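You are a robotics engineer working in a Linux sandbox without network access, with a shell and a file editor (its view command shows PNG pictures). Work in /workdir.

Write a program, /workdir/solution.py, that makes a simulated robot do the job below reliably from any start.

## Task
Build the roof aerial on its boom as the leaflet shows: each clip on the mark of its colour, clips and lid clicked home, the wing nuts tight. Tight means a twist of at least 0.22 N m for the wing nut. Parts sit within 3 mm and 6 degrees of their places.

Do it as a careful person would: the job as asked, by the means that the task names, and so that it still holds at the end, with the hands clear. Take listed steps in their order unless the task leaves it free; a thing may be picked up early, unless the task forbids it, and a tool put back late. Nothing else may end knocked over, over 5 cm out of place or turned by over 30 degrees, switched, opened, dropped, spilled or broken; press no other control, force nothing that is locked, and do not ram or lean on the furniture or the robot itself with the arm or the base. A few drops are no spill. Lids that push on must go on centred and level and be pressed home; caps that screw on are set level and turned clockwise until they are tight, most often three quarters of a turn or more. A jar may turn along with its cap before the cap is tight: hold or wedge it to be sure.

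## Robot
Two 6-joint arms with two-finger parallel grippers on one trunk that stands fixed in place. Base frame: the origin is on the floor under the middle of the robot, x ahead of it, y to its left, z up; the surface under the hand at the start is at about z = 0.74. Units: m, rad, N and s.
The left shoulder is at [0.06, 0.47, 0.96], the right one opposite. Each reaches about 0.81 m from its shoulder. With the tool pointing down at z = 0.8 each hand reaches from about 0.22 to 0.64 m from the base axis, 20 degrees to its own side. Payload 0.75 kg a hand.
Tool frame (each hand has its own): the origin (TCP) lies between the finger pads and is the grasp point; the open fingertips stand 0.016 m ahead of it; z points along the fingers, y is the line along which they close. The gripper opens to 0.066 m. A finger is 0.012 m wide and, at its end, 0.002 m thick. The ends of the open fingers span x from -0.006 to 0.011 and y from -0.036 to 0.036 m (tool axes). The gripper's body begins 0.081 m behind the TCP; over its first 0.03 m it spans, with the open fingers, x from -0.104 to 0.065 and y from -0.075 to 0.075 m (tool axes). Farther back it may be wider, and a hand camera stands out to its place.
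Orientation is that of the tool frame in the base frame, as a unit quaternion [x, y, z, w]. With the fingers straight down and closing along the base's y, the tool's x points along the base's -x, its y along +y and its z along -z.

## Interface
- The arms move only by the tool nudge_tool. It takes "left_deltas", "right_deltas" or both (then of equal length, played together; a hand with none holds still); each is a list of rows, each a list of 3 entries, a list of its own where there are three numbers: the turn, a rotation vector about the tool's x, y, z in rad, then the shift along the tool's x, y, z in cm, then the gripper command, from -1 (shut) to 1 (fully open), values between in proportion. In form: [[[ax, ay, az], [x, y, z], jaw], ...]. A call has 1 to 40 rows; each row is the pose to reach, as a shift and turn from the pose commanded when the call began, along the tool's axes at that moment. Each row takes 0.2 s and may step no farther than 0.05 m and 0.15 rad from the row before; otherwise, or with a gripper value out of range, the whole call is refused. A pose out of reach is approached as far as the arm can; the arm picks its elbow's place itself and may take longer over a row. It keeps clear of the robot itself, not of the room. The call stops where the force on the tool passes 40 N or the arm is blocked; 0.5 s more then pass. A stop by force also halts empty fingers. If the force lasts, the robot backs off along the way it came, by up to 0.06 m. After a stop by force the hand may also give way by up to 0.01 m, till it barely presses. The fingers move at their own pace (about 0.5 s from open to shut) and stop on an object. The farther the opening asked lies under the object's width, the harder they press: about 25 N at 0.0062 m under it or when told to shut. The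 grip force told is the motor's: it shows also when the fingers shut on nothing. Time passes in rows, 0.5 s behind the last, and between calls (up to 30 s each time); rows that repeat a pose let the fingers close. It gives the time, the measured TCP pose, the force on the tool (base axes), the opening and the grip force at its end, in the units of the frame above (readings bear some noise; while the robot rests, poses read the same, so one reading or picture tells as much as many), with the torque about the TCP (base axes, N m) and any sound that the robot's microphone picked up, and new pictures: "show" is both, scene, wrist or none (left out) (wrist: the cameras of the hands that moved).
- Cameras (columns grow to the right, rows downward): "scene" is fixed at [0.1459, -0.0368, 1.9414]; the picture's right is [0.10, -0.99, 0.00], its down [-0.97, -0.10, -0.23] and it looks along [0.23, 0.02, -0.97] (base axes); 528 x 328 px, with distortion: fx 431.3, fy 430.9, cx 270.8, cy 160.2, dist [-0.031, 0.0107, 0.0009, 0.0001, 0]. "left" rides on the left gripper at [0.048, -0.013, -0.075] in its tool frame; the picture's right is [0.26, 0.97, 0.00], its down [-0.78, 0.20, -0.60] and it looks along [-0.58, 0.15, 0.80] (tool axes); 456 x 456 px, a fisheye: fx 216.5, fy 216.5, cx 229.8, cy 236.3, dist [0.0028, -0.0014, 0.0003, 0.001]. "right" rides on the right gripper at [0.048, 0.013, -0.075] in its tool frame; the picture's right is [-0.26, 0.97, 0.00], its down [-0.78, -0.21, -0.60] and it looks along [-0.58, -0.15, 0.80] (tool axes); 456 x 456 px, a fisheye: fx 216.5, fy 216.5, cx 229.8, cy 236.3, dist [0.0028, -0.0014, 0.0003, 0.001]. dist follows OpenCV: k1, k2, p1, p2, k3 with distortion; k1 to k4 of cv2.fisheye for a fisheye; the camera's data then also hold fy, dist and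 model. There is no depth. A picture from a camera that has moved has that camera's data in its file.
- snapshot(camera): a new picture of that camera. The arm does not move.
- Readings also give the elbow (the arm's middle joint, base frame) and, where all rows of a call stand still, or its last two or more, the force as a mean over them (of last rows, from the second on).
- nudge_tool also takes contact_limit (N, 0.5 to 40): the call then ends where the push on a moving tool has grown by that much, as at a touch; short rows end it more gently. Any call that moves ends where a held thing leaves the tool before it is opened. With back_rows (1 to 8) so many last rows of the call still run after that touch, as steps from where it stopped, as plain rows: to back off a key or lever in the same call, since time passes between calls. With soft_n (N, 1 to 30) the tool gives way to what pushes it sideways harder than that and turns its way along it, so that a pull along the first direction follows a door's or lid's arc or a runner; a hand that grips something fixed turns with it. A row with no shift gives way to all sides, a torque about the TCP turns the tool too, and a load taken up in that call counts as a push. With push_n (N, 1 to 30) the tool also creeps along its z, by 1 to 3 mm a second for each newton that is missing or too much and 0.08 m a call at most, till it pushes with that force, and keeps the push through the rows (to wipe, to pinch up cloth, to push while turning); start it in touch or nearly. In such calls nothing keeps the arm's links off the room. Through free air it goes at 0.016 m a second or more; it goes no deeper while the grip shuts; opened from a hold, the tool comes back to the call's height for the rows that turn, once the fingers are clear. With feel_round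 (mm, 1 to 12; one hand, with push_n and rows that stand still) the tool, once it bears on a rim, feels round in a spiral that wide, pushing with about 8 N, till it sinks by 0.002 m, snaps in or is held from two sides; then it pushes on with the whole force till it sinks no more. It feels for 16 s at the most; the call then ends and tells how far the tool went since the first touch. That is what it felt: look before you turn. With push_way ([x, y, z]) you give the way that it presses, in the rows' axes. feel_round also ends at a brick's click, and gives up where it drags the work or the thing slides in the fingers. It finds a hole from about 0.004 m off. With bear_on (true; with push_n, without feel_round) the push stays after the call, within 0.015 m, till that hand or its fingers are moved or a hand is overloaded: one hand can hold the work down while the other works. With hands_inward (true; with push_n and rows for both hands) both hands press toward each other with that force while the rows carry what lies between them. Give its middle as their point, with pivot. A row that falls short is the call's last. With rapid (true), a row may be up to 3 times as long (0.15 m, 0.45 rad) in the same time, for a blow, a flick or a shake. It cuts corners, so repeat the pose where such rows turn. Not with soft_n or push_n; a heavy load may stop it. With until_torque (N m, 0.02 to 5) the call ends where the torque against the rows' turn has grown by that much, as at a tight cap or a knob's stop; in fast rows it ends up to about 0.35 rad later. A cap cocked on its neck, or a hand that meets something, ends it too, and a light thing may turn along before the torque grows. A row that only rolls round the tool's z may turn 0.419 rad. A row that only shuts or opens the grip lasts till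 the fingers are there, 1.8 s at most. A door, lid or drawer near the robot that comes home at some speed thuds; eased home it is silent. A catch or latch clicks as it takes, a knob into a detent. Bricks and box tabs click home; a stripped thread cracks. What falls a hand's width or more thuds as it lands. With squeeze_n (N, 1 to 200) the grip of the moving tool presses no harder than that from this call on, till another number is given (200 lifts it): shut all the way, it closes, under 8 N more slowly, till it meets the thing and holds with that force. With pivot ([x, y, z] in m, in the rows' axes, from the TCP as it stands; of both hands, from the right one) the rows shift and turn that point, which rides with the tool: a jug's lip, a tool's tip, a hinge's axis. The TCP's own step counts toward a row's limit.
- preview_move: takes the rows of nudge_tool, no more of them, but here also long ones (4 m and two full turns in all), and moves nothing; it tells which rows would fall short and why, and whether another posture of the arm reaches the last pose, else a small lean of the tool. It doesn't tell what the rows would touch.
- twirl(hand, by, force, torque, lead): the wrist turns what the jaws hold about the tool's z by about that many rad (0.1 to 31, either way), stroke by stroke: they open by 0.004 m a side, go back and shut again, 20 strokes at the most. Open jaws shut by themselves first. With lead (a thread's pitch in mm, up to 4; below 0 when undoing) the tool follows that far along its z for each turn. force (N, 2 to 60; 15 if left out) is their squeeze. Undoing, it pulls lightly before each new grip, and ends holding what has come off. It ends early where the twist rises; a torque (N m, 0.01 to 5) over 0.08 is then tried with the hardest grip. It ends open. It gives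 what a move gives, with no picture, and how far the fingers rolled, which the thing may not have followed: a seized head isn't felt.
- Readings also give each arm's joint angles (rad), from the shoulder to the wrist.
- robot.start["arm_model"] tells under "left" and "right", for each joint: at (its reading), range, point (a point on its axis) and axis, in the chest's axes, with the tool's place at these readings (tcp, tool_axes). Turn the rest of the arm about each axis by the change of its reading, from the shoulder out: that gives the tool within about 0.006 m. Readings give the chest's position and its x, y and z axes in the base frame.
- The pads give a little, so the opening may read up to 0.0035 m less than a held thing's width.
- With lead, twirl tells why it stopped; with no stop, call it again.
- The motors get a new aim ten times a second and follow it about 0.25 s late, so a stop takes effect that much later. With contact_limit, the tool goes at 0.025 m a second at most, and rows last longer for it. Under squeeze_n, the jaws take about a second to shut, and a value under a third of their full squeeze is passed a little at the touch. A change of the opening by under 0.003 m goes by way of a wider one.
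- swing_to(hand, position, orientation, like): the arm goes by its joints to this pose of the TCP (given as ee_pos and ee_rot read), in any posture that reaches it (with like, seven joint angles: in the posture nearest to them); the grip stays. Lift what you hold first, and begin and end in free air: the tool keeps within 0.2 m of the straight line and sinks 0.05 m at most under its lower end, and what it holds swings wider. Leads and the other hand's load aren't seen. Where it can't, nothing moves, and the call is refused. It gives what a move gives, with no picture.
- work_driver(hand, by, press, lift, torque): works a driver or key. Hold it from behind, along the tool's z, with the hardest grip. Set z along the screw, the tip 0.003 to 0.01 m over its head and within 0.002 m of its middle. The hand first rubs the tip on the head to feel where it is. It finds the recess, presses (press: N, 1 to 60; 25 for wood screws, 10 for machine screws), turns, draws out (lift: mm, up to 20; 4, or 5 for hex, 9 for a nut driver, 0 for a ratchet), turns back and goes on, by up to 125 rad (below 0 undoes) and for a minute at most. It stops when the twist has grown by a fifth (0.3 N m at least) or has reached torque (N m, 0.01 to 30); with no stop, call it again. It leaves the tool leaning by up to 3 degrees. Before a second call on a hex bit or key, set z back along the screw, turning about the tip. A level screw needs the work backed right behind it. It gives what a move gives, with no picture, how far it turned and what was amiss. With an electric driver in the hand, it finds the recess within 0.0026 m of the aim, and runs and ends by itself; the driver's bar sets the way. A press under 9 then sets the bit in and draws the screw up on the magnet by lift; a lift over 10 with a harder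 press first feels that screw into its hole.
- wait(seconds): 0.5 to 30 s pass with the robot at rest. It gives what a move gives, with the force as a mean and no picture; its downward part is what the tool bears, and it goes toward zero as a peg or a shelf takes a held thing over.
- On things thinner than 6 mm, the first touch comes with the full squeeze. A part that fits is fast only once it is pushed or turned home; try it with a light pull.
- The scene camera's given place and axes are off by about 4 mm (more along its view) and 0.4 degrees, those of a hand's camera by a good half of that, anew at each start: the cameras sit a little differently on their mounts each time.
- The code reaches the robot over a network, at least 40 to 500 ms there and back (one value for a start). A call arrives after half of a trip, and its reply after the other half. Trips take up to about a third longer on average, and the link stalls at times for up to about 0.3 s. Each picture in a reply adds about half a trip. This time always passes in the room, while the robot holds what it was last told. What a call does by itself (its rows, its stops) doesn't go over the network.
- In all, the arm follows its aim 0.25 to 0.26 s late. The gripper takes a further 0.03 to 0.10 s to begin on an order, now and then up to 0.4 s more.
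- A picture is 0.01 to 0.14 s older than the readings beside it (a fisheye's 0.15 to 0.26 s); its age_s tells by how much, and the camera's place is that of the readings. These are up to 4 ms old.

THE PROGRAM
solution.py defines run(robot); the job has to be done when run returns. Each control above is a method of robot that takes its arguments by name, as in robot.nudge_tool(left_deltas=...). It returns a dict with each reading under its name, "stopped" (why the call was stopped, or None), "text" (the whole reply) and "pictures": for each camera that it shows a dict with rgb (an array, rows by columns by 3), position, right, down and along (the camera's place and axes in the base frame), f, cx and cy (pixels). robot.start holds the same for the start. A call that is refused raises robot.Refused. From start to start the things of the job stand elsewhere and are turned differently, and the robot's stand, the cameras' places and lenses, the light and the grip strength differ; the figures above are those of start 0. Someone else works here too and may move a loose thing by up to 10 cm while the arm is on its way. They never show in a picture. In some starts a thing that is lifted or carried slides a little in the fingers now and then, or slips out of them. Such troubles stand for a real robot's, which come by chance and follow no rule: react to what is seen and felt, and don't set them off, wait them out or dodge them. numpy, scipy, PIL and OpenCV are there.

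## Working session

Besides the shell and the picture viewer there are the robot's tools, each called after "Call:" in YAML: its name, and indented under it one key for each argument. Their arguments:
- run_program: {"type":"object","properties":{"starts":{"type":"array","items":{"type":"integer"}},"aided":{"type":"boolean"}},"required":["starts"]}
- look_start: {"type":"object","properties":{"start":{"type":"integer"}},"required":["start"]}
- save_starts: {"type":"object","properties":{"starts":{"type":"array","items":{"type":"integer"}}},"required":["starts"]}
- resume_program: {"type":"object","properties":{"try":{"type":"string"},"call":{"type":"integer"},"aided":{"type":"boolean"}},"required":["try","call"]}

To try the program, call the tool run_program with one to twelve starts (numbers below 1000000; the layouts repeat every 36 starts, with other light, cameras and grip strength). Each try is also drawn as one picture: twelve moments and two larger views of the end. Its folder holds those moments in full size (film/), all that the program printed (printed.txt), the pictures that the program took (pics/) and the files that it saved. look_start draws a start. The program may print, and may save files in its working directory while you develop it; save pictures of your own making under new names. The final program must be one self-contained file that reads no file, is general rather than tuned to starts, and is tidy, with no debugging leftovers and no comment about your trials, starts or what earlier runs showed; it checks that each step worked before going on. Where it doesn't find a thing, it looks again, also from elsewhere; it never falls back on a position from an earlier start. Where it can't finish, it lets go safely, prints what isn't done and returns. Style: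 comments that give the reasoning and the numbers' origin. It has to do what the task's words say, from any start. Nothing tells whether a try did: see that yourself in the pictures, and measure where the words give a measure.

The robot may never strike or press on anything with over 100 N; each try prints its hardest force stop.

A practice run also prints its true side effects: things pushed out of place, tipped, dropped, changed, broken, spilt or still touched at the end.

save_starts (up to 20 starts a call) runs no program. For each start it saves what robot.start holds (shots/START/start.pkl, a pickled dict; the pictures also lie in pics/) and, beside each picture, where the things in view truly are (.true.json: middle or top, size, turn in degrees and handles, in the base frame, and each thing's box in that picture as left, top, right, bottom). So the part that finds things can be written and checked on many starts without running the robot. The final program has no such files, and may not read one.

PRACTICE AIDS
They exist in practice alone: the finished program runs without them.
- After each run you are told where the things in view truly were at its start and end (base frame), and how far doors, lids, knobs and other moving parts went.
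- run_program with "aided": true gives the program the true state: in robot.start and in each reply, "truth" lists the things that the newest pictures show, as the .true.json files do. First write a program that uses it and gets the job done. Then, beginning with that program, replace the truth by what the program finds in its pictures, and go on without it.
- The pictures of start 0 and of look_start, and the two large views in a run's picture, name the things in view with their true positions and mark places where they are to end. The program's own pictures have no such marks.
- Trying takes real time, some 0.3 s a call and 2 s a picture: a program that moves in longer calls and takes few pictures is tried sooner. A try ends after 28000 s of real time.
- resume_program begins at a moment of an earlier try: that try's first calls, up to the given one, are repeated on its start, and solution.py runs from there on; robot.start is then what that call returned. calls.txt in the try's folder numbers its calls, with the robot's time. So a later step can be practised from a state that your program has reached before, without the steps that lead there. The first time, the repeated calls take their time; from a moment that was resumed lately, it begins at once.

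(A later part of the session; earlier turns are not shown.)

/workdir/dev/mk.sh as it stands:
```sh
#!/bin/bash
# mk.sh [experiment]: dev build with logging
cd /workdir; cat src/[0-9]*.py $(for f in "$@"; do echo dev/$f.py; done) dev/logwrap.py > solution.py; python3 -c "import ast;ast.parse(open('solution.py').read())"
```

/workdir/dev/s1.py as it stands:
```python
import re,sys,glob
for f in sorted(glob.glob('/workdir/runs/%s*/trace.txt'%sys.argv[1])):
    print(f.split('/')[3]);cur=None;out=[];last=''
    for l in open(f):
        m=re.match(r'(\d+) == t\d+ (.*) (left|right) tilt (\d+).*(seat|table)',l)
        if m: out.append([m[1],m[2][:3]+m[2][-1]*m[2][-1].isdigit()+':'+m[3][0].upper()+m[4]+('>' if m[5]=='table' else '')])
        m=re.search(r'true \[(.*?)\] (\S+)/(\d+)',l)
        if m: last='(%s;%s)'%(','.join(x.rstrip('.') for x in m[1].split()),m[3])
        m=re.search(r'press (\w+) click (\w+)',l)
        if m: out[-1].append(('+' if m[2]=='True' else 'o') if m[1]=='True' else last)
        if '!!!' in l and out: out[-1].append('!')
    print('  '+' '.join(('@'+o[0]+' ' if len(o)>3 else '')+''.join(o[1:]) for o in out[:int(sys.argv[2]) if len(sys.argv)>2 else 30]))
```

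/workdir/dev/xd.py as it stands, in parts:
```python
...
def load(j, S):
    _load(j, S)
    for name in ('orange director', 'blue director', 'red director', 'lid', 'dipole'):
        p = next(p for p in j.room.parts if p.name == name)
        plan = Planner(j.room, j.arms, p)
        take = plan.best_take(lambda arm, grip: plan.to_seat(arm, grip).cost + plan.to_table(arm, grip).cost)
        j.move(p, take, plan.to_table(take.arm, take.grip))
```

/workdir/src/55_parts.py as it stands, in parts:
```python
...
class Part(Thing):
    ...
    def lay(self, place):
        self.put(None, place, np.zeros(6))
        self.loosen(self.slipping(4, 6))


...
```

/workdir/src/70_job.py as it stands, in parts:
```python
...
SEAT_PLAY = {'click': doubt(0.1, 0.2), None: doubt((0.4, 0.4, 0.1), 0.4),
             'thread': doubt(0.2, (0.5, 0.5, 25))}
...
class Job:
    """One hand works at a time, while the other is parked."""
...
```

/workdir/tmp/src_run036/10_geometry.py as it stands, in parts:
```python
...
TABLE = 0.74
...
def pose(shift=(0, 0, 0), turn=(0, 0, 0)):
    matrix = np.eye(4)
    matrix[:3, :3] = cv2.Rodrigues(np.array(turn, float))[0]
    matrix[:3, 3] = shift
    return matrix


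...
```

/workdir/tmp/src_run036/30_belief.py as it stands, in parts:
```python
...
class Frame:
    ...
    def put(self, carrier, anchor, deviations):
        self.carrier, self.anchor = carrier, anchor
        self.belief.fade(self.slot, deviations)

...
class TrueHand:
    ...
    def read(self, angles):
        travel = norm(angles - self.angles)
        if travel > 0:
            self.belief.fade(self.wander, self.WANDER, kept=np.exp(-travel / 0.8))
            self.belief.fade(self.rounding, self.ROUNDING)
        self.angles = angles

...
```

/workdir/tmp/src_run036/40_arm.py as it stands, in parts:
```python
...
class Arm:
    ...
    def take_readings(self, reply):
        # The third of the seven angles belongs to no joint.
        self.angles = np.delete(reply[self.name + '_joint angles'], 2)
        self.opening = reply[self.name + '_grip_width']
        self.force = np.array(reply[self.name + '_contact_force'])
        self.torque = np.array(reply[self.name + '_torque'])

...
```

Call:
run_program:
  starts: [111,112,115,116,117,118,119]
  aided: true

```text
start 111: the program ran to its end; ended at 2066 s after 1159 calls; force stops 0; side effects: none; picture: runs/043_start111/film.png
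truly, at the start (base frame, m): flat reflector middle [0.404, 0.351, 0.75], turned -93.0 degrees; mast saddle middle [0.323, 0.249, 0.748], turned 91.0 degrees; mast strap middle [0.573, 0.51, 0.747], turned -106.0 degrees; red director middle [0.423, -0.435, 0.753], turned 26.0 degrees; orange director middle [0.515, -0.531, 0.753], turned 170.0 degrees; yellow director middle [0.659, -0.421, 0.753], turned -142.0 degrees; green director middle [0.317, -0.363, 0.753], turned 7.0 degrees; blue director middle [0.509, -0.144, 0.753], turned 61.0 degrees; purple director middle [0.665, -0.253, 0.753], turned 75.0 degrees; white director middle [0.368, -0.203, 0.753], turned -34.0 degrees; folded dipole middle [0.394, 0.413, 0.758], turned -92.0 degrees; dipole lid middle [0.536, 0.261, 0.752], turned 27.0 degrees; wing nut middle [0.534, 0.023, 0.751], turned -118.0 degrees; wing nut middle [0.383, 0.244, 0.751], turned 171.0 degrees; wing nut middle [0.475, 0.137, 0.751], turned -120.0 degrees; aerial boom middle [0.435, 0.01, 0.792], turned -90.0 degrees
truly, at the end (base frame, m): flat reflector middle [0.435, 0.132, 0.786], turned -90.0 degrees; mast saddle middle [0.434, 0.232, 0.796], turned 90.0 degrees; mast strap middle [0.434, 0.232, 0.811], turned -90.0 degrees; red director middle [0.435, 0.01, 0.79], turned -90.0 degrees; orange director middle [0.435, -0.034, 0.79], turned 90.0 degrees; yellow director middle [0.435, -0.078, 0.79], turned -90.0 degrees; green director middle [0.435, -0.122, 0.79], turned -90.0 degrees; blue director middle [0.435, -0.166, 0.79], turned 90.0 degrees; purple director middle [0.435, -0.21, 0.79], turned 90.0 degrees; white director middle [0.435, -0.254, 0.79], turned -90.0 degrees; folded dipole middle [0.435, 0.07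, 0.794], turned -90.0 degrees; dipole lid middle [0.435, 0.07, 0.819], turned 90.0 degrees; wing nut middle [0.435, 0.274, 0.818], turned 77.0 degrees; wing nut middle [0.435, 0.132, 0.808], turned -94.0 degrees; wing nut middle [0.435, 0.19, 0.818], turned -98.0 degrees; address label middle [0.399, 0.645, 0.815], turned -90.0 degrees
truly, parts that move: brown mailer right inner wall turns from 90 (shut) to 0 (open) degrees: 0 at the start, 0 to 0 on the way, 0 at the end; brown mailer right wall top turns from 90 (shut) to 0 (open) degrees: 0 at the start, 0 to 0 on the way, 0 at the end
Trying the dipole again: it slipped out of the fingers.
calls 1160 pics 159 cpu 428 wall 2377 MB 585

start 112: the program ran to its end; ended at 1715 s after 914 calls; force stops 0; side effects: none; picture: runs/043_start112/film.png
truly, at the start (base frame, m): flat reflector middle [0.473, 0.365, 0.75], turned -91.0 degrees; mast saddle middle [0.363, 0.18, 0.748], turned 70.0 degrees; mast strap middle [0.55, 0.515, 0.747], turned -16.0 degrees; red director middle [0.466, -0.484, 0.753], turned 8.0 degrees; orange director middle [0.316, -0.358, 0.753], turned -14.0 degrees; yellow director middle [0.555, -0.165, 0.753], turned 11.0 degrees; green director middle [0.41, -0.357, 0.753], turned 5.0 degrees; blue director middle [0.695, -0.312, 0.753], turned 28.0 degrees; purple director middle [0.378, -0.114, 0.753], turned -101.0 degrees; white director middle [0.588, -0.539, 0.753], turned -25.0 degrees; folded dipole middle [0.476, 0.417, 0.758], turned -91.0 degrees; dipole lid middle [0.591, -0.002, 0.752], turned -29.0 degrees; wing nut middle [0.444, 0.217, 0.751], turned 63.0 degrees; wing nut middle [0.386, 0.039, 0.751], turned 21.0 degrees; wing nut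 middle [0.641, 0.539, 0.751], turned 23.0 degrees; aerial boom middle [0.485, 0.01, 0.792], turned -90.0 degrees
truly, at the end (base frame, m): flat reflector middle [0.486, 0.132, 0.786], turned -90.0 degrees; mast saddle middle [0.485, 0.232, 0.796], turned 90.0 degrees; mast strap middle [0.485, 0.232, 0.811], turned -90.0 degrees; red director middle [0.485, 0.01, 0.79], turned -90.0 degrees; orange director middle [0.485, -0.034, 0.79], turned 90.0 degrees; yellow director middle [0.485, -0.078, 0.79], turned -90.0 degrees; green director middle [0.485, -0.122, 0.79], turned -90.0 degrees; blue director middle [0.485, -0.166, 0.79], turned 90.0 degrees; purple director middle [0.485, -0.21, 0.79], turned -90.0 degrees; white director middle [0.485, -0.254, 0.79], turned -90.0 degrees; folded dipole middle [0.485, 0.07, 0.794], turned 90.0 degrees; dipole lid middle [0.485, 0.07, 0.819], turned -90.0 degrees; wing nut middle [0.485, 0.132, 0.808], turned 81.0 degrees; wing nut middle [0.485, 0.19, 0.818], turned 89.0 degrees; wing nut middle [0.485, 0.274, 0.818], turned -38.0 degrees; address label middle [0.449, 0.645, 0.815], turned -90.0 degrees
Trying the blue director again: it is not where it was.
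calls 915 pics 124 cpu 333 wall 2024 MB 552

start 115: the program ran to its end; ended at 1828 s after 1092 calls; force stops 0; side effects: none; picture: runs/043_start115/film.png
truly, at the start (base frame, m): flat reflector middle [0.51, 0.298, 0.75], turned -90.0 degrees; mast saddle middle [0.441, 0.431, 0.748], turned 155.0 degrees; mast strap middle [0.612, 0.465, 0.747], turned 71.0 degrees; red director middle [0.391, -0.239, 0.753], turned 17.0 degrees; orange director middle [0.297, -0.444, 0.753], turned 178.0 degrees; yellow director middle [0.586, -0.462, 0.753], turned -5.0 degrees; green director middle [0.7, -0.483, 0.753], turned 126.0 degrees; blue director middle [0.454, -0.44, 0.753], turned 168.0 degrees; purple director middle [0.544, -0.251, 0.753], turned 16.0 degrees; white director middle [0.362, -0.457, 0.753], turned 172.0 degrees; folded dipole middle [0.479, 0.353, 0.758], turned -92.0 degrees; dipole lid middle [0.36, -0.022, 0.752], turned 129.0 degrees; wing nut middle [0.557, 0.204, 0.751], turned -166.0 degrees; wing nut middle [0.392, -0.089, 0.751], turned -62.0 degrees; wing nut middle [0.381, 0.045, 0.751], turned -173.0 degrees; aerial boom middle [0.485, -0.04, 0.792], turned -90.0 degrees
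truly, at the end (base frame, m): flat reflector middle [0.485, 0.083, 0.786], turned 90.0 degrees; mast saddle middle [0.485, 0.182, 0.796], turned 90.0 degrees; mast strap middle [0.485, 0.182, 0.811], turned -90.0 degrees; red director middle [0.485, -0.04, 0.79], turned -89.0 degrees; orange director middle [0.485, -0.084, 0.79], turned 90.0 degrees; yellow director middle [0.485, -0.128, 0.79], turned -91.0 degrees; green director middle [0.485, -0.172, 0.79], turned 90.0 degrees; blue director middle [0.485, -0.216, 0.79], turned 90.0 degrees; purple director middle [0.485, -0.26, 0.79], turned 90.0 degrees; white director middle [0.485, -0.304, 0.79], turned 90.0 degrees; folded dipole middle [0.485, 0.02, 0.794], turned 90.0 degrees; dipole lid middle [0.485, 0.02, 0.819], turned 90.0 degrees; wing nut middle [0.485, 0.14, 0.818], turned -94.0 degrees; wing nut middle [0.485, 0.082, 0.808], turned -81.0 degrees; wing nut middle [0.485, 0.224, 0.818], turned 85.0 degrees; address label middle [0.449, 0.595, 0.815], turned -90.0 degrees
truly, parts that move: brown mailer right inner wall turns from 90 (shut) to 0 (open) degrees: 0 at the start, 0 to 0 on the way, 0 at the end; brown mailer right wall top turns from 90 (shut) to 0 (open) degrees: 0 at the start, 0 to 0 on the way, 0 at the end
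Trying the green director again: it has moved.
Trying the wing nut 3 again: it is not where it was.
calls 1093 pics 132 cpu 341 wall 2200 MB 572

start 116: the program ran to its end; ended at 1473 s after 987 calls; force stops 0; side effects: none; picture: runs/043_start116/film.png
truly, at the start (base frame, m): flat reflector middle [0.498, 0.289, 0.75], turned -85.0 degrees; mast saddle middle [0.423, 0.125, 0.748], turned -94.0 degrees; mast strap middle [0.555, 0.456, 0.747], turned 64.0 degrees; red director middle [0.526, -0.368, 0.753], turned -85.0 degrees; orange director middle [0.379, -0.177, 0.753], turned -34.0 degrees; yellow director middle [0.571, -0.451, 0.753], turned 166.0 degrees; green director middle [0.712, -0.365, 0.753], turned -39.0 degrees; blue director middle [0.587, -0.201, 0.753], turned 67.0 degrees; purple director middle [0.298, -0.284, 0.753], turned 0.0 degrees; white director middle [0.401, -0.437, 0.753], turned -157.0 degrees; folded dipole middle [0.504, 0.352, 0.758], turned -91.0 degrees; dipole lid middle [0.399, -0.034, 0.752], turned 40.0 degrees; wing nut middle [0.354, 0.141, 0.751], turned 104.0 degrees; wing nut middle [0.361, 0.058, 0.751], turned 49.0 degrees; wing nut middle [0.391, 0.221, 0.751], turned -121.0 degrees; aerial boom middle [0.485, -0.04, 0.792], turned -90.0 degrees
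truly, at the end (base frame, m): flat reflector middle [0.485, 0.082, 0.786], turned 90.0 degrees; mast saddle middle [0.484, 0.182, 0.796], turned -90.0 degrees; mast strap middle [0.484, 0.182, 0.811], turned -90.0 degrees; red director middle [0.485, -0.04, 0.79], turned 90.0 degrees; orange director middle [0.485, -0.084, 0.79], turned -89.0 degrees; yellow director middle [0.485, -0.128, 0.79], turned 90.0 degrees; green director middle [0.485, -0.172, 0.79], turned -90.0 degrees; blue director middle [0.485, -0.216, 0.79], turned 90.0 degrees; purple director middle [0.485, -0.26, 0.79], turned -90.0 degrees; white director middle [0.485, -0.304, 0.79], turned -90.0 degrees; folded dipole middle [0.485, 0.02, 0.794], turned -90.0 degrees; dipole lid middle [0.485, 0.02, 0.819], turned 90.0 degrees; wing nut middle [0.485, 0.14, 0.818], turned 144.0 degrees; wing nut middle [0.485, 0.082, 0.808], turned 79.0 degrees; wing nut middle [0.485, 0.224, 0.818], turned -95.0 degrees; address label middle [0.449, 0.595, 0.815], turned -90.0 degrees
truly, parts that move: brown mailer right inner wall turns from 90 (shut) to 0 (open) degrees: 0 at the start, 0 to 0 on the way, 0 at the end; brown mailer right wall top turns from 90 (shut) to 0 (open) degrees: 0 at the start, 0 to 0 on the way, 0 at the end
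calls 988 pics 114 cpu 259 wall 1771 MB 535

start 117: the program ran to its end; ended at 1697 s after 1100 calls; force stops 0; side effects: none; picture: runs/043_start117/film.png
truly, at the start (base frame, m): flat reflector middle [0.633, 0.397, 0.75], turned -88.0 degrees; mast saddle middle [0.43, 0.562, 0.748], turned -154.0 degrees; mast strap middle [0.607, 0.548, 0.747], turned 76.0 degrees; red director middle [0.475, -0.485, 0.753], turned 121.0 degrees; orange director middle [0.345, -0.356, 0.753], turned -171.0 degrees; yellow director middle [0.724, -0.221, 0.753], turned -20.0 degrees; green director middle [0.568, -0.132, 0.753], turned -40.0 degrees; blue director middle [0.658, -0.334, 0.753], turned 176.0 degrees; purple director middle [0.356, -0.192, 0.753], turned 122.0 degrees; white director middle [0.489, -0.327, 0.753], turned 6.0 degrees; folded dipole middle [0.436, 0.461, 0.758], turned -94.0 degrees; dipole lid middle [0.374, -0.025, 0.752], turned 22.0 degrees; wing nut middle [0.332, 0.176, 0.751], turned -162.0 degrees; wing nut middle [0.561, 0.233, 0.751], turned -56.0 degrees; wing nut middle [0.424, 0.16, 0.751], turned 157.0 degrees; aerial boom middle [0.485, 0.06, 0.792], turned -90.0 degrees
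truly, at the end (base frame, m): flat reflector middle [0.486, 0.181, 0.786], turned -90.0 degrees; mast saddle middle [0.485, 0.282, 0.796], turned 90.0 degrees; mast strap middle [0.485, 0.282, 0.811], turned -90.0 degrees; red director middle [0.485, 0.06, 0.79], turned -89.0 degrees; orange director middle [0.485, 0.016, 0.79], turned -90.0 degrees; yellow director middle [0.485, -0.028, 0.79], turned -90.0 degrees; green director middle [0.485, -0.072, 0.79], turned -90.0 degrees; blue director middle [0.485, -0.116, 0.79], turned 90.0 degrees; purple director middle [0.485, -0.16, 0.79], turned 90.0 degrees; white director middle [0.485, -0.204, 0.79], turned -90.0 degrees; folded dipole middle [0.485, 0.12, 0.794], turned -90.0 degrees; dipole lid middle [0.485, 0.12, 0.819], turned -90.0 degrees; wing nut middle [0.485, 0.324, 0.818], turned -41.0 degrees; address label middle [0.449, 0.695, 0.815], turned -90.0 degrees; label feeder middle [0.486, 0.695, 0.777], turned -90.0 degrees
Trying the red director again: it is not where it was.
Trying the reflector again: it does not sit right.
calls 1101 pics 144 cpu 290 wall 1947 MB 561

start 118: the program ran to its end; ended at 1508 s after 966 calls; force stops 0; side effects: none; picture: runs/043_start118/film.png
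truly, at the start (base frame, m): flat reflector middle [0.443, 0.34, 0.75], turned -84.0 degrees; mast saddle middle [0.346, 0.132, 0.748], turned -81.0 degrees; mast strap middle [0.513, 0.43, 0.747], turned -35.0 degrees; red director middle [0.646, -0.263, 0.753], turned 106.0 degrees; orange director middle [0.272, -0.36, 0.753], turned 8.0 degrees; yellow director middle [0.484, -0.512, 0.753], turned -180.0 degrees; green director middle [0.384, -0.107, 0.753], turned -156.0 degrees; blue director middle [0.696, -0.407, 0.753], turned -157.0 degrees; purple director middle [0.357, -0.456, 0.753], turned 172.0 degrees; white director middle [0.377, -0.323, 0.753], turned 65.0 degrees; folded dipole middle [0.316, 0.515, 0.758], turned 13.0 degrees; dipole lid middle [0.522, -0.127, 0.752], turned 142.0 degrees; wing nut middle [0.273, 0.032, 0.751], turned 71.0 degrees; wing nut middle [0.575, 0.049, 0.751], turned -123.0 degrees; wing nut middle [0.504, 0.531, 0.751], turned -1.0 degrees; aerial boom middle [0.435, 0.01, 0.792], turned -90.0 degrees
truly, at the end (base frame, m): flat reflector middle [0.435, 0.131, 0.786], turned -90.0 degrees; mast saddle middle [0.435, 0.231, 0.796], turned -90.0 degrees; mast strap middle [0.435, 0.231, 0.811], turned -90.0 degrees; red director middle [0.435, 0.01, 0.79], turned 91.0 degrees; orange director middle [0.435, -0.034, 0.79], turned 90.0 degrees; yellow director middle [0.435, -0.078, 0.79], turned -89.0 degrees; green director middle [0.435, -0.122, 0.79], turned 90.0 degrees; blue director middle [0.435, -0.166, 0.79], turned -90.0 degrees; purple director middle [0.435, -0.21, 0.79], turned 90.0 degrees; white director middle [0.435, -0.254, 0.79], turned 90.0 degrees; folded dipole middle [0.435, 0.07,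 0.794], turned 90.0 degrees; dipole lid middle [0.435, 0.07, 0.819], turned -90.0 degrees; wing nut middle [0.435, 0.132, 0.808], turned -65.0 degrees; wing nut middle [0.435, 0.274, 0.818], turned 142.0 degrees; wing nut middle [0.435, 0.19, 0.818], turned -97.0 degrees; address label middle [0.399, 0.645, 0.815], turned -90.0 degrees
Trying the lid again: it has moved.
calls 967 pics 124 cpu 291 wall 1775 MB 581

start 119: the program ran to its end; ended at 1805 s after 1085 calls; force stops 0; side effects: none; picture: runs/043_start119/film.png
truly, at the start (base frame, m): flat reflector middle [0.546, 0.439, 0.75], turned 90.0 degrees; mast saddle middle [0.374, 0.606, 0.748], turned 112.0 degrees; mast strap middle [0.487, 0.606, 0.747], turned 85.0 degrees; red director middle [0.574, -0.243, 0.753], turned 104.0 degrees; orange director middle [0.438, -0.084, 0.753], turned 80.0 degrees; yellow director middle [0.604, -0.085, 0.753], turned -156.0 degrees; green director middle [0.387, -0.228, 0.753], turned 3.0 degrees; blue director middle [0.745, -0.31, 0.753], turned 81.0 degrees; purple director middle [0.314, -0.242, 0.753], turned -11.0 degrees; white director middle [0.41, -0.402, 0.753], turned -142.0 degrees; folded dipole middle [0.434, 0.496, 0.758], turned -86.0 degrees; dipole lid middle [0.574, 0.154, 0.752], turned 116.0 degrees; wing nut middle [0.416, 0.22, 0.751], turned 121.0 degrees; wing nut middle [0.35, 0.364, 0.751], turned 55.0 degrees; wing nut middle [0.606, 0.375, 0.751], turned -45.0 degrees; aerial boom middle [0.485, 0.11, 0.792], turned -90.0 degrees
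truly, at the end (base frame, m): flat reflector middle [0.485, 0.232, 0.786], turned 90.0 degrees; mast saddle middle [0.484, 0.333, 0.796], turned -90.0 degrees; mast strap middle [0.484, 0.333, 0.811], turned -90.0 degrees; red director middle [0.485, 0.11, 0.79], turned -90.0 degrees; orange director middle [0.485, 0.066, 0.79], turned -90.0 degrees; yellow director middle [0.485, 0.022, 0.79], turned -90.0 degrees; green director middle [0.485, -0.022, 0.79], turned -89.0 degrees; blue director middle [0.485, -0.066, 0.79], turned 90.0 degrees; purple director middle [0.485, -0.11, 0.79], turned -90.0 degrees; white director middle [0.485, -0.154, 0.79], turned -90.0 degrees; folded dipole middle [0.485, 0.17, 0.794], turned -90.0 degrees; dipole lid middle [0.485, 0.17, 0.819], turned 90.0 degrees; wing nut middle [0.485, 0.232, 0.808], turned 144.0 degrees; wing nut middle [0.485, 0.29, 0.818], turned -40.0 degrees; wing nut middle [0.485, 0.374, 0.818], turned -38.0 degrees; address label middle [0.449, 0.745, 0.815], turned -90.0 degrees
Trying the lid again: it has moved.
Trying the saddle again: it slipped out of the fingers.
Trying the saddle again: it slipped out of the fingers.
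calls 1086 pics 157 cpu 311 wall 2031 MB 580
```

```bash
cd /workdir; grep -A32 "== .*reflector" runs/043_start117/trace.txt | cut -c1-165 | head -48; python3 dev/s1.py 043 40 2>&1 | tail -30 | cut -c1-170; ls runs/043_start111 | grep state | sed 's/[a-z.]//g' | sort -n | tail -2; grep "==" runs/043_start111/trace.txt | tail -3
```

```text
495 == t814 reflector left tilt 20 w26 firm 1 slide 0 cost 1.0 seat
498   look free w34.0 boom 0.00 part 1.00 0.62 true [148. 337.  10.] -88.0/0 err [-2.3  1.4  0.5] -1/0 
505   look held w25.6 boom 0.00 part 1.00 0.54 true [149. 338.  51.] -88.0/0 err [-2.5  0.2  0.2] -1/0 
507   look held w25.6 boom 0.89 part 0.94 0.46 true [  0. 121.  82.] -90.0/0 err [-0.6  0.8  0.7] -1/0 off [ 0.7 36.2  0.4]
511   look held w25.6 boom 0.90 part 0.96 0.57 true [  0. 123.  68.] -90.0/0 err [-0.3  0.1  0.4] -1/1 off [ 1.3 21.9  0.7]
513   look held w25.6 boom 0.93 part 0.95 0.57 true [  1. 122.  67.] -89.0/0 err [-1.1  0.7  1. ] -1/0 off [ 0.8 21.5  0.6]
522   look held w25.6 boom 0.87 part 0.96 0.57 true [  1. 122.  46.] -90.0/0 err [-1.5 -0.1  1.2] -1/0 off [0.5 0.6 0.4]
522   press True click False Fz [0.3, 1.3, 4.1, 10.1, 8.5] [0.5 0.6 0.4]
527   look free w33.6 boom 0.89 part 0.96 0.64 true [  1. 122.  46.] -90.0/0 err [-3.2 -1.5  4.5] -1/6 off [3.4 4.  6.4]
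527 !!! move it does not sit right
527 free_hand None
527 == t859 reflector left tilt 0 w26 firm 0 slide 0 cost 2.3 table [502. 398.] lean 0
529   look free w33.6 boom 0.94 part 0.94 0.65 true [  1. 122.  46.] -90.0/0 err [-2.3 -0.8  3.6] -1/5 off [2.  3.1 4.8]
535   look held w24.8 boom 0.94 part 0.97 0.56 true [  0. 121.  83.] -90.0/0 err [-0.1  0.2  1.3] -1/4 off [ 1.5 37.8  4. ]
537   look held w24.8 boom 0.87 part 0.99 0.66 true [ 25. 341.  37.] -104.0/4 err [-0.5  1.   2. ] -1/1 
543   look free w34.0 boom 0.79 part 1.00 0.76 true [ 23. 339.  10.] -104.0/0 err [-0.5  0.9  0.8] -1/0 
543 == t886 reflector left tilt 0 w26 firm 1 slide 0 cost 0.5 seat
545   look free w34.0 boom 0.92 part 1.00 0.75 true [ 23. 339.  10.] -104.0/0 err [-0.8  1.2  0.9] -1/0 
551   look held w25.6 boom 0.87 part 1.00 0.67 true [ 23. 339.  50.] -104.0/0 err [-1.   1.4  0.7] -1/0 
553   look held w25.6 boom 0.92 part 1.00 0.62 true [  1. 119.  86.] -90.0/1 err [-0.2  1.   1.4] -1/1 off [ 2.2 40.9  0.5]
563   look held w25.6 boom 0.94 part 0.99 0.66 true [  1. 121.  68.] -90.0/1 err [-0.1  0.2  0.6] -1/1 off [ 1.3 22.1  0.9]
573   look held w25.6 boom 0.89 part 0.98 0.65 true [  0. 121.  65.] -90.0/1 err [-0.4  0.8  1.3] -1/1 off [ 0.4 19.8  0.9]
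581   look held w25.6 boom 0.86 part 0.97 0.57 true [  1. 122.  47.] -90.0/0 err [-1.4 -0.3  0.4] -1/1 off [0.5 0.9 0.7]
581   press True click False Fz [0.6, 1.0, 4.1, 11.2, 10.0] [0.5 0.9 0.7]
586   look free w33.6 boom 0.91 part 0.99 0.57 true [  1. 122.  46.] -90.0/0 err [-1.1 -0.1  0.5] -1/0 off [0.2 0.  0.5]
586 == t939 strap left tilt 0 w26 firm 1 slide 0 cost 0.1 seat
588   look free w33.6 boom 0.00 part 0.99 0.67 true [122. 489.   7.] 76.0/0 err [-1.4  0.8  0.8] -1/0 
603   look held w25.2 boom 0.00 part 0.99 0.66 true [122. 490.  46.] 76.0/0 err [-1.   0.4  1.5] -1/0 
605   look held w25.2 boom 0.00 part 0.97 0.54 true [  1. 221. 104.] -90.0/1 err [0.2 0.3 0.4] -0/0 off [ 1.4 32.9  0.4]
607   look held w25.2 boom 0.78 part 0.97 0.59 true [  1. 221.  85.] -90.0/0 err [-0.3  0.8  1. ] -1/0 off [ 0.8 14.5  0.3]
614   look held w25.2 boom 0.84 part 0.95 0.47 true [  1. 222.  71.] -90.0/0 err [-0.3  0.2  1. ] -1/0 off [0.8 0.5 0.2]
614   press True click False Fz [0.5, 1.2, 9.5, 14.5, 13.8] [0.8 0.5 0.2]
619   look free w34.0 boom 0.76 part 0.94 0.50 true [  1. 221.  71.] -90.0/0 err [-0.7  1.2  0.5] -1/0 off [0.4 0.  0.3]
619 == t985 wing nut 1 left tilt 0 w14 firm 1 slide 0 cost 0.5 seat
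622   look free w22.0 boom 0.00 part 0.98 0.58 true [-167.  181.   11.] 166.0/0 err [-1.2  0.2  0.6] -0/0 
635   look held w12.8 boom 0.00 part 0.95 0.41 true [-168.  182.   51.] 166.0/0 err [-0.5 -0.1  0.9] -0/1 
637   look held w12.8 boom 0.94 part 0.91 0.34 true [ -1. 121.  94.] 180.0/1 err [-0.5  0.4 -0.3] -0/1 off [ 1.7 25.8  0.8]
645   look held w12.8 boom 0.84 part 0.90 0.24 true [  0. 121.  81.] 180.0/2 err [-0.   0.9 -0.8] -1/1 off [ 0.  12.3  0.5]
651   look held w12.8 boom 0.91 part 0.89 0.27 true [  0. 122.  74.] 180.0/0 err [ 0.4  0.5 -1.1] -1/0 off [0.7 5.  0.4]
651   press True click False Fz [0.0, 7.0, 11.9, 16.5, 12.1] [0.7 5.  0.4]
652   roll 1.50 w12.8 at 1.27 tz 0.07 Fz 5 z 819.2
659   roll 4.23 w12.8 at 2.39 tz 0.05 Fz 0 z 818.9
671   roll 3.12 w13.2 at 2.39 tz 0.02 Fz 1 z 821.5
678   roll 3.15 w12.8 at 2.39 tz 0.04 Fz 4 z 820.7
686   roll 3.14 w13.2 at 2.39 tz 0.05 Fz 5 z 819.1
693   roll 3.14 w13.2 at 2.38 tz 0.04 Fz 3 z 817.8
702   roll 3.13 w13.2 at 2.39 tz 0.01 Fz 8 z 816.3
711   roll 3.13 w13.2 at 2.39 tz 0.02 Fz 0 z 818.8
043_start111
  ora:R0+ yel:R10+ gre:R10+ blu:R10> blu:R0+ pur:R20> pur:R0+ whi:R10> whi:R0+ win3:L20> red:R10+ dip:L0! dip:L130> dip:L60> dip:L0+ lid:L0+ sad:L0o win2:L20> ref:L0o str
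043_start112
  ora:R10+ yel:R0+ gre:R0+ blu:R20>! blu:R0+ pur:R10+ whi:R0+ lid:L40> red:R30+ win2:L0> dip:L0+ lid:L10+ sad:L0o ref:L0o str:L0o win1:L16> win1:L0o win2:L0o win3:L20> wi
043_start115
  red:R10+ ora:R0+ gre:R20! gre:R20+ blu:R0+ pur:R0+ whi:R0+ win1:R20> yel:R0+ lid:L0> dip:L20+ lid:L20+ sad:L0o win3:L30> ref:L0o str:L0o @493 win1:L0(1,122,74;1)o win2:
043_start116
  ora:R0+ yel:R0+ blu:R10+ gre:R30+ pur:R0+ whi:R0+ lid:L10> red:R10+ dip:L20+ lid:L20+ sad:L0o win1:L10> ref:L10o str:L0o win1:L0o win2:L0o win3:L0o
043_start117
  red:R0> red:L10! red:L10+ ora:R30+ yel:R28> yel:R20+ gre:R10+ blu:R20+ pur:R0+ whi:R0+ win1:L0> dip:L0+ lid:L20+ sad:L0o win2:L0> @495 ref:L20o! ref:L0> ref:L0o str:L0o
043_start118
  red:R20+ ora:R20> ora:R0+ yel:R0+ blu:R14> blu:R0+ pur:R0+ whi:R0+ lid:R10>! lid:R0> gre:R20+ win3:L30> dip:L0+ lid:L0+ sad:L0o ref:L10o str:L0o win1:L10> win1:L0o win2
043_start119
  red:R0> red:L0+ ora:R0> ora:L10+ yel:R20> yel:L20+ gre:R20+ blu:R40+ pur:R0+ whi:R0+ lid:L10>! lid:L20> dip:L0+ lid:L0+ sad:L0! sad:L90> sad:L0! sad:L0o win1:L10> ref:L
815
991
655 == t1284 wing nut 1 left tilt 0 w14 firm 1 slide 0 cost 1.1 seat
815 == t1534 wing nut 2 left tilt 0 w14 firm 1 slide 0 cost 0.5 seat
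991 == t1808 wing nut 3 left tilt 0 w14 firm 1 slide 0 cost 0.5 seat
```

```bash
cd /workdir; cat > dev/xe.py <<'EOF'


_init = Job.__init__
def patched(j, robot):
    L = pickle.load(open('/workdir/runs/043_start111/log.pkl', 'rb'))
    first = robot.start
    robot.start = L[0][2]; robot.log[0][2].setdefault('clock', 0)
    robot.truth += [next(t for n, k, o in L for t in o.get('truth') or [] if 'boom' in t['name'])]
    _init(j, robot)
    load(j, pickle.load(open('/workdir/runs/043_start111/state991.pk', 'rb')))
    for a in j.arms: a.take_readings(first); a.hand.read(a.angles); a.asked_opening = a.opening
    n2, n3 = j.room.parts[-2:]
    n3.put(j.room.boom, n3.seats[0], SEAT_PLAY['thread']); n3.fitted = True
    n2.lay(pose((0.528, 0.02, TABLE))); n2.fitted = n2.found = False
Job.__init__ = patched
Job.survey = lambda j: None
EOF
dev/mk.sh trace xe
```

```text
(no output)
```

Call:
resume_program:
  try: "036_start111"
  call: 936
  aided: true

```text
start 111: the program ran to its end; ended at 2235 s after 333 calls; force stops 0; side effects: none; picture: runs/044_start111/film.png
truly, at the start (base frame, m): flat reflector middle [0.404, 0.351, 0.75], turned -93.0 degrees; mast saddle middle [0.323, 0.249, 0.748], turned 91.0 degrees; mast strap middle [0.573, 0.51, 0.747], turned -106.0 degrees; red director middle [0.423, -0.435, 0.753], turned 26.0 degrees; orange director middle [0.515, -0.531, 0.753], turned 170.0 degrees; yellow director middle [0.659, -0.421, 0.753], turned -142.0 degrees; green director middle [0.317, -0.363, 0.753], turned 7.0 degrees; blue director middle [0.509, -0.144, 0.753], turned 61.0 degrees; purple director middle [0.665, -0.253, 0.753], turned 75.0 degrees; white director middle [0.368, -0.203, 0.753], turned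 -34.0 degrees; folded dipole middle [0.394, 0.413, 0.758], turned -92.0 degrees; dipole lid middle [0.536, 0.261, 0.752], turned 27.0 degrees; wing nut middle [0.534, 0.023, 0.751], turned -118.0 degrees; wing nut middle [0.383, 0.244, 0.751], turned 171.0 degrees; wing nut middle [0.475, 0.137, 0.751], turned -120.0 degrees; aerial boom middle [0.435, 0.01, 0.792], turned -90.0 degrees
truly, at the end (base frame, m): flat reflector middle [0.434, 0.132, 0.786], turned -90.0 degrees; mast saddle middle [0.435, 0.232, 0.796], turned 90.0 degrees; mast strap middle [0.435, 0.232, 0.811], turned -90.0 degrees; red director middle [0.435, 0.01, 0.79], turned -90.0 degrees; orange director middle [0.435, -0.034, 0.79], turned 90.0 degrees; yellow director middle [0.435, -0.078, 0.79], turned -90.0 degrees; green director middle [0.435, -0.122, 0.79], turned -90.0 degrees; blue director middle [0.435, -0.166, 0.79], turned 89.0 degrees; purple director middle [0.435, -0.21, 0.79], turned 91.0 degrees; white director middle [0.435, -0.254, 0.79], turned -90.0 degrees; folded dipole middle [0.435, 0.07, 0.794], turned -90.0 degrees; dipole lid middle [0.435, 0.07, 0.819], turned 90.0 degrees; wing nut middle [0.435, 0.19, 0.818], turned -100.0 degrees; wing nut middle [0.435, 0.132, 0.808], turned -66.0 degrees; address label middle [0.399, 0.645, 0.815], turned -90.0 degrees; label feeder middle [0.436, 0.645, 0.777], turned -90.0 degrees
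calls 334 pics 41 cpu 54 wall 532 MB 446
```

```bash
cd /workdir; grep -v " roll " runs/044_start111/trace.txt | cut -c1-150 | head -60
```

```text
0 seek wing nut 2
23 find wing nut 2 True 3 [511.3 -59.3 740. ] tilt 0
23   sought true [ 87. -73.  11.] -114.0/0 err [-0.3  0.6 -0.3] 1/0
23 == t1698 yellow director right tilt 0 w16 firm 1 slide 0 cost 2.7 table [294. -66.] lean 0
26   look free w24.1 boom 0.97 part 0.90 0.58 true [  0. -88.  50.] -90.0/0 err [-0.1  0.2 -0.6] 0/0 off [ 0.1 -0.1  0.3]
32   * pop 
35   look held w14.9 boom 0.94 part 0.67 0.44 true [  0. -90.  88.] -90.0/2 err [-0.1  1.  -0.9] 0/1 off [ 1.3 37.6  1.3]
37   look held w14.9 boom 1.00 part 0.83 0.42 true [-127.  -76.   44.] 14.0/2 err [-0.3  0.9 -0.2] 1/1 
43   look free w23.8 boom 1.00 part 0.80 0.55 true [-133.  -79.   13.] 15.0/0 err [0.7 1.  0.6] 0/0 
63 == t1786 wing nut 2 right tilt 10 w14 firm 0 slide 0 cost 4.0 table [ 550. -354.] lean 0
67   look free w22.1 boom 0.97 part 0.88 0.70 true [ 87. -73.  11.] -114.0/0 err [-0.1  0.2 -0.3] 0/0 
83   look held w12.9 boom 1.00 part 0.76 0.36 true [ 86. -73.  54.] -114.0/0 err [ 0.1  0.3 -1. ] 0/1 
85   look held w12.9 boom 0.00 part 0.81 0.24 true [ 124. -368.   39.] 15.0/1 err [-0.   0.2  0.1] 0/2 
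91   look free w22.1 boom 0.00 part 0.83 0.66 true [ 123. -370.   11.] 15.0/0 err [ 0.9  0.8 -0.6] 0/0 
91 == t1839 yellow director right tilt 0 w16 firm 1 slide 0 cost 0.5 seat
94   look free w24.1 boom 1.00 part 0.93 0.56 true [-133.  -79.   13.] 15.0/0 err [0.7 1.2 0.6] 0/0 
105   look held w14.9 boom 0.99 part 0.75 0.44 true [-133.  -80.   49.] 15.0/0 err [ 0.6  0.9 -0.4] 0/1 
107   look held w14.9 boom 0.93 part 0.74 0.46 true [  0. -85.  88.] -90.0/1 err [ 0.6  0.  -1.2] 0/1 off [ 3.2 37.3  0.6]
111   look held w14.9 boom 0.96 part 0.80 0.40 true [  0. -89.  64.] -90.0/1 err [ 0.3  0.9 -0.7] 0/0 off [ 0.2 13.8  0.4]
116   * snap 
116   press True click True Fz [1.8, 2.4, 1.6, 2.3, 5.0] [ 0.5 -1.2  0.5]
121   look free w23.8 boom 0.97 part 0.94 0.59 true [  0. -88.  50.] -90.0/0 err [-0.   0.  -0.5] 0/0 off [ 0.  -0.   0.1]
121 == t1887 wing nut 2 right tilt 0 w14 firm 1 slide 0 cost 1.7 table [294. -50.] lean 0
124   look free w21.8 boom 0.00 part 0.90 0.61 true [ 123. -370.   11.] 15.0/0 err [ 0.8  0.4 -0.6] 1/0 
137   look held w12.9 boom 0.00 part 0.94 0.29 true [ 124. -371.   48.] 15.0/1 err [-0.2  0.6 -1.3] 0/1 
139   look held w12.9 boom 0.00 part 0.87 0.25 true [-130.  -59.   42.] -90.0/1 err [-1.7 -0.4 -1.4] -0/1 
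145   look free w22.1 boom 0.00 part 0.87 0.59 true [-127.  -63.   11.] -91.0/0 err [-2.4  0.8 -0. ] 1/0 
145 == t1931 wing nut 2 left tilt 0 w14 firm 1 slide 0 cost 0.5 seat
149   look free w21.8 boom 0.00 part 0.79 0.50 true [-127.  -63.   11.] -91.0/0 err [-0.5  0.4 -0. ] 1/0 
156   look held w12.9 boom 0.00 part 0.82 0.15 true [-127.  -62.   46.] -91.0/0 err [-0.9 -0.   0.8] 0/1 
158   look held w12.9 boom 0.00 part 0.84 0.41 true [  2. 177. 108.] -60.0/1 err [ 0.   0.2 -0.3] 0/0 off [ 3.5 29.8  0.4]
168   look held w12.9 boom 0.00 part 0.83 0.44 true [ -1. 180.  85.] -60.0/0 err [ 1.  -0.   2.3] 0/1 off [0.2 9.4 0.7]
170   rub [-2.1  0.4] z 833.2 [-1.7  2.7 15.7]
171   rubbed z 832.7 [ 3.5 -1.2  9.5]
173   look held w12.9 boom 0.00 part 0.87 0.46 true [  0. 180.  84.] -60.0/0 err [ 0.7 -0.1  0.8] 1/1 off [0.8 6.9 0.7]
173   press True click False Fz [4.5, 15.7, 9.5, 2.9] [0.8 6.9 0.7]
303   * None stopped in row 11 (left hand): the torque grew by the amount asked; the commande
327   tight [0.08, 0.01, 0.08, 0.24, 0.3, 0.47, 0.54, 0.15]
332   look free w21.5 boom 0.84 part 0.91 0.51 true [  0. 180.  78.] -100.0/0 err [ 0.   0.1 -0.1] -0/0 off [0.1 0.  0.1]
```

```bash
cd /workdir; ls src; cat src/[0-9]*.py > solution.py; wc solution.py; awk 'length>100' solution.py | head; python -c "import solution; print('ok')"; grep -n -i -E "truth|trace|debug|open\(|pickle|start [0-9]|run [0-9]" solution.py | head -30
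```

```text
10_geometry.py
20_pictures.py
30_belief.py
40_arm.py
50_room.py
55_parts.py
60_plan.py
70_job.py
 2058 11989 98388 solution.py
ok
591:        size = np.sqrt(np.cov(points.T, aweights=worth).trace())
```

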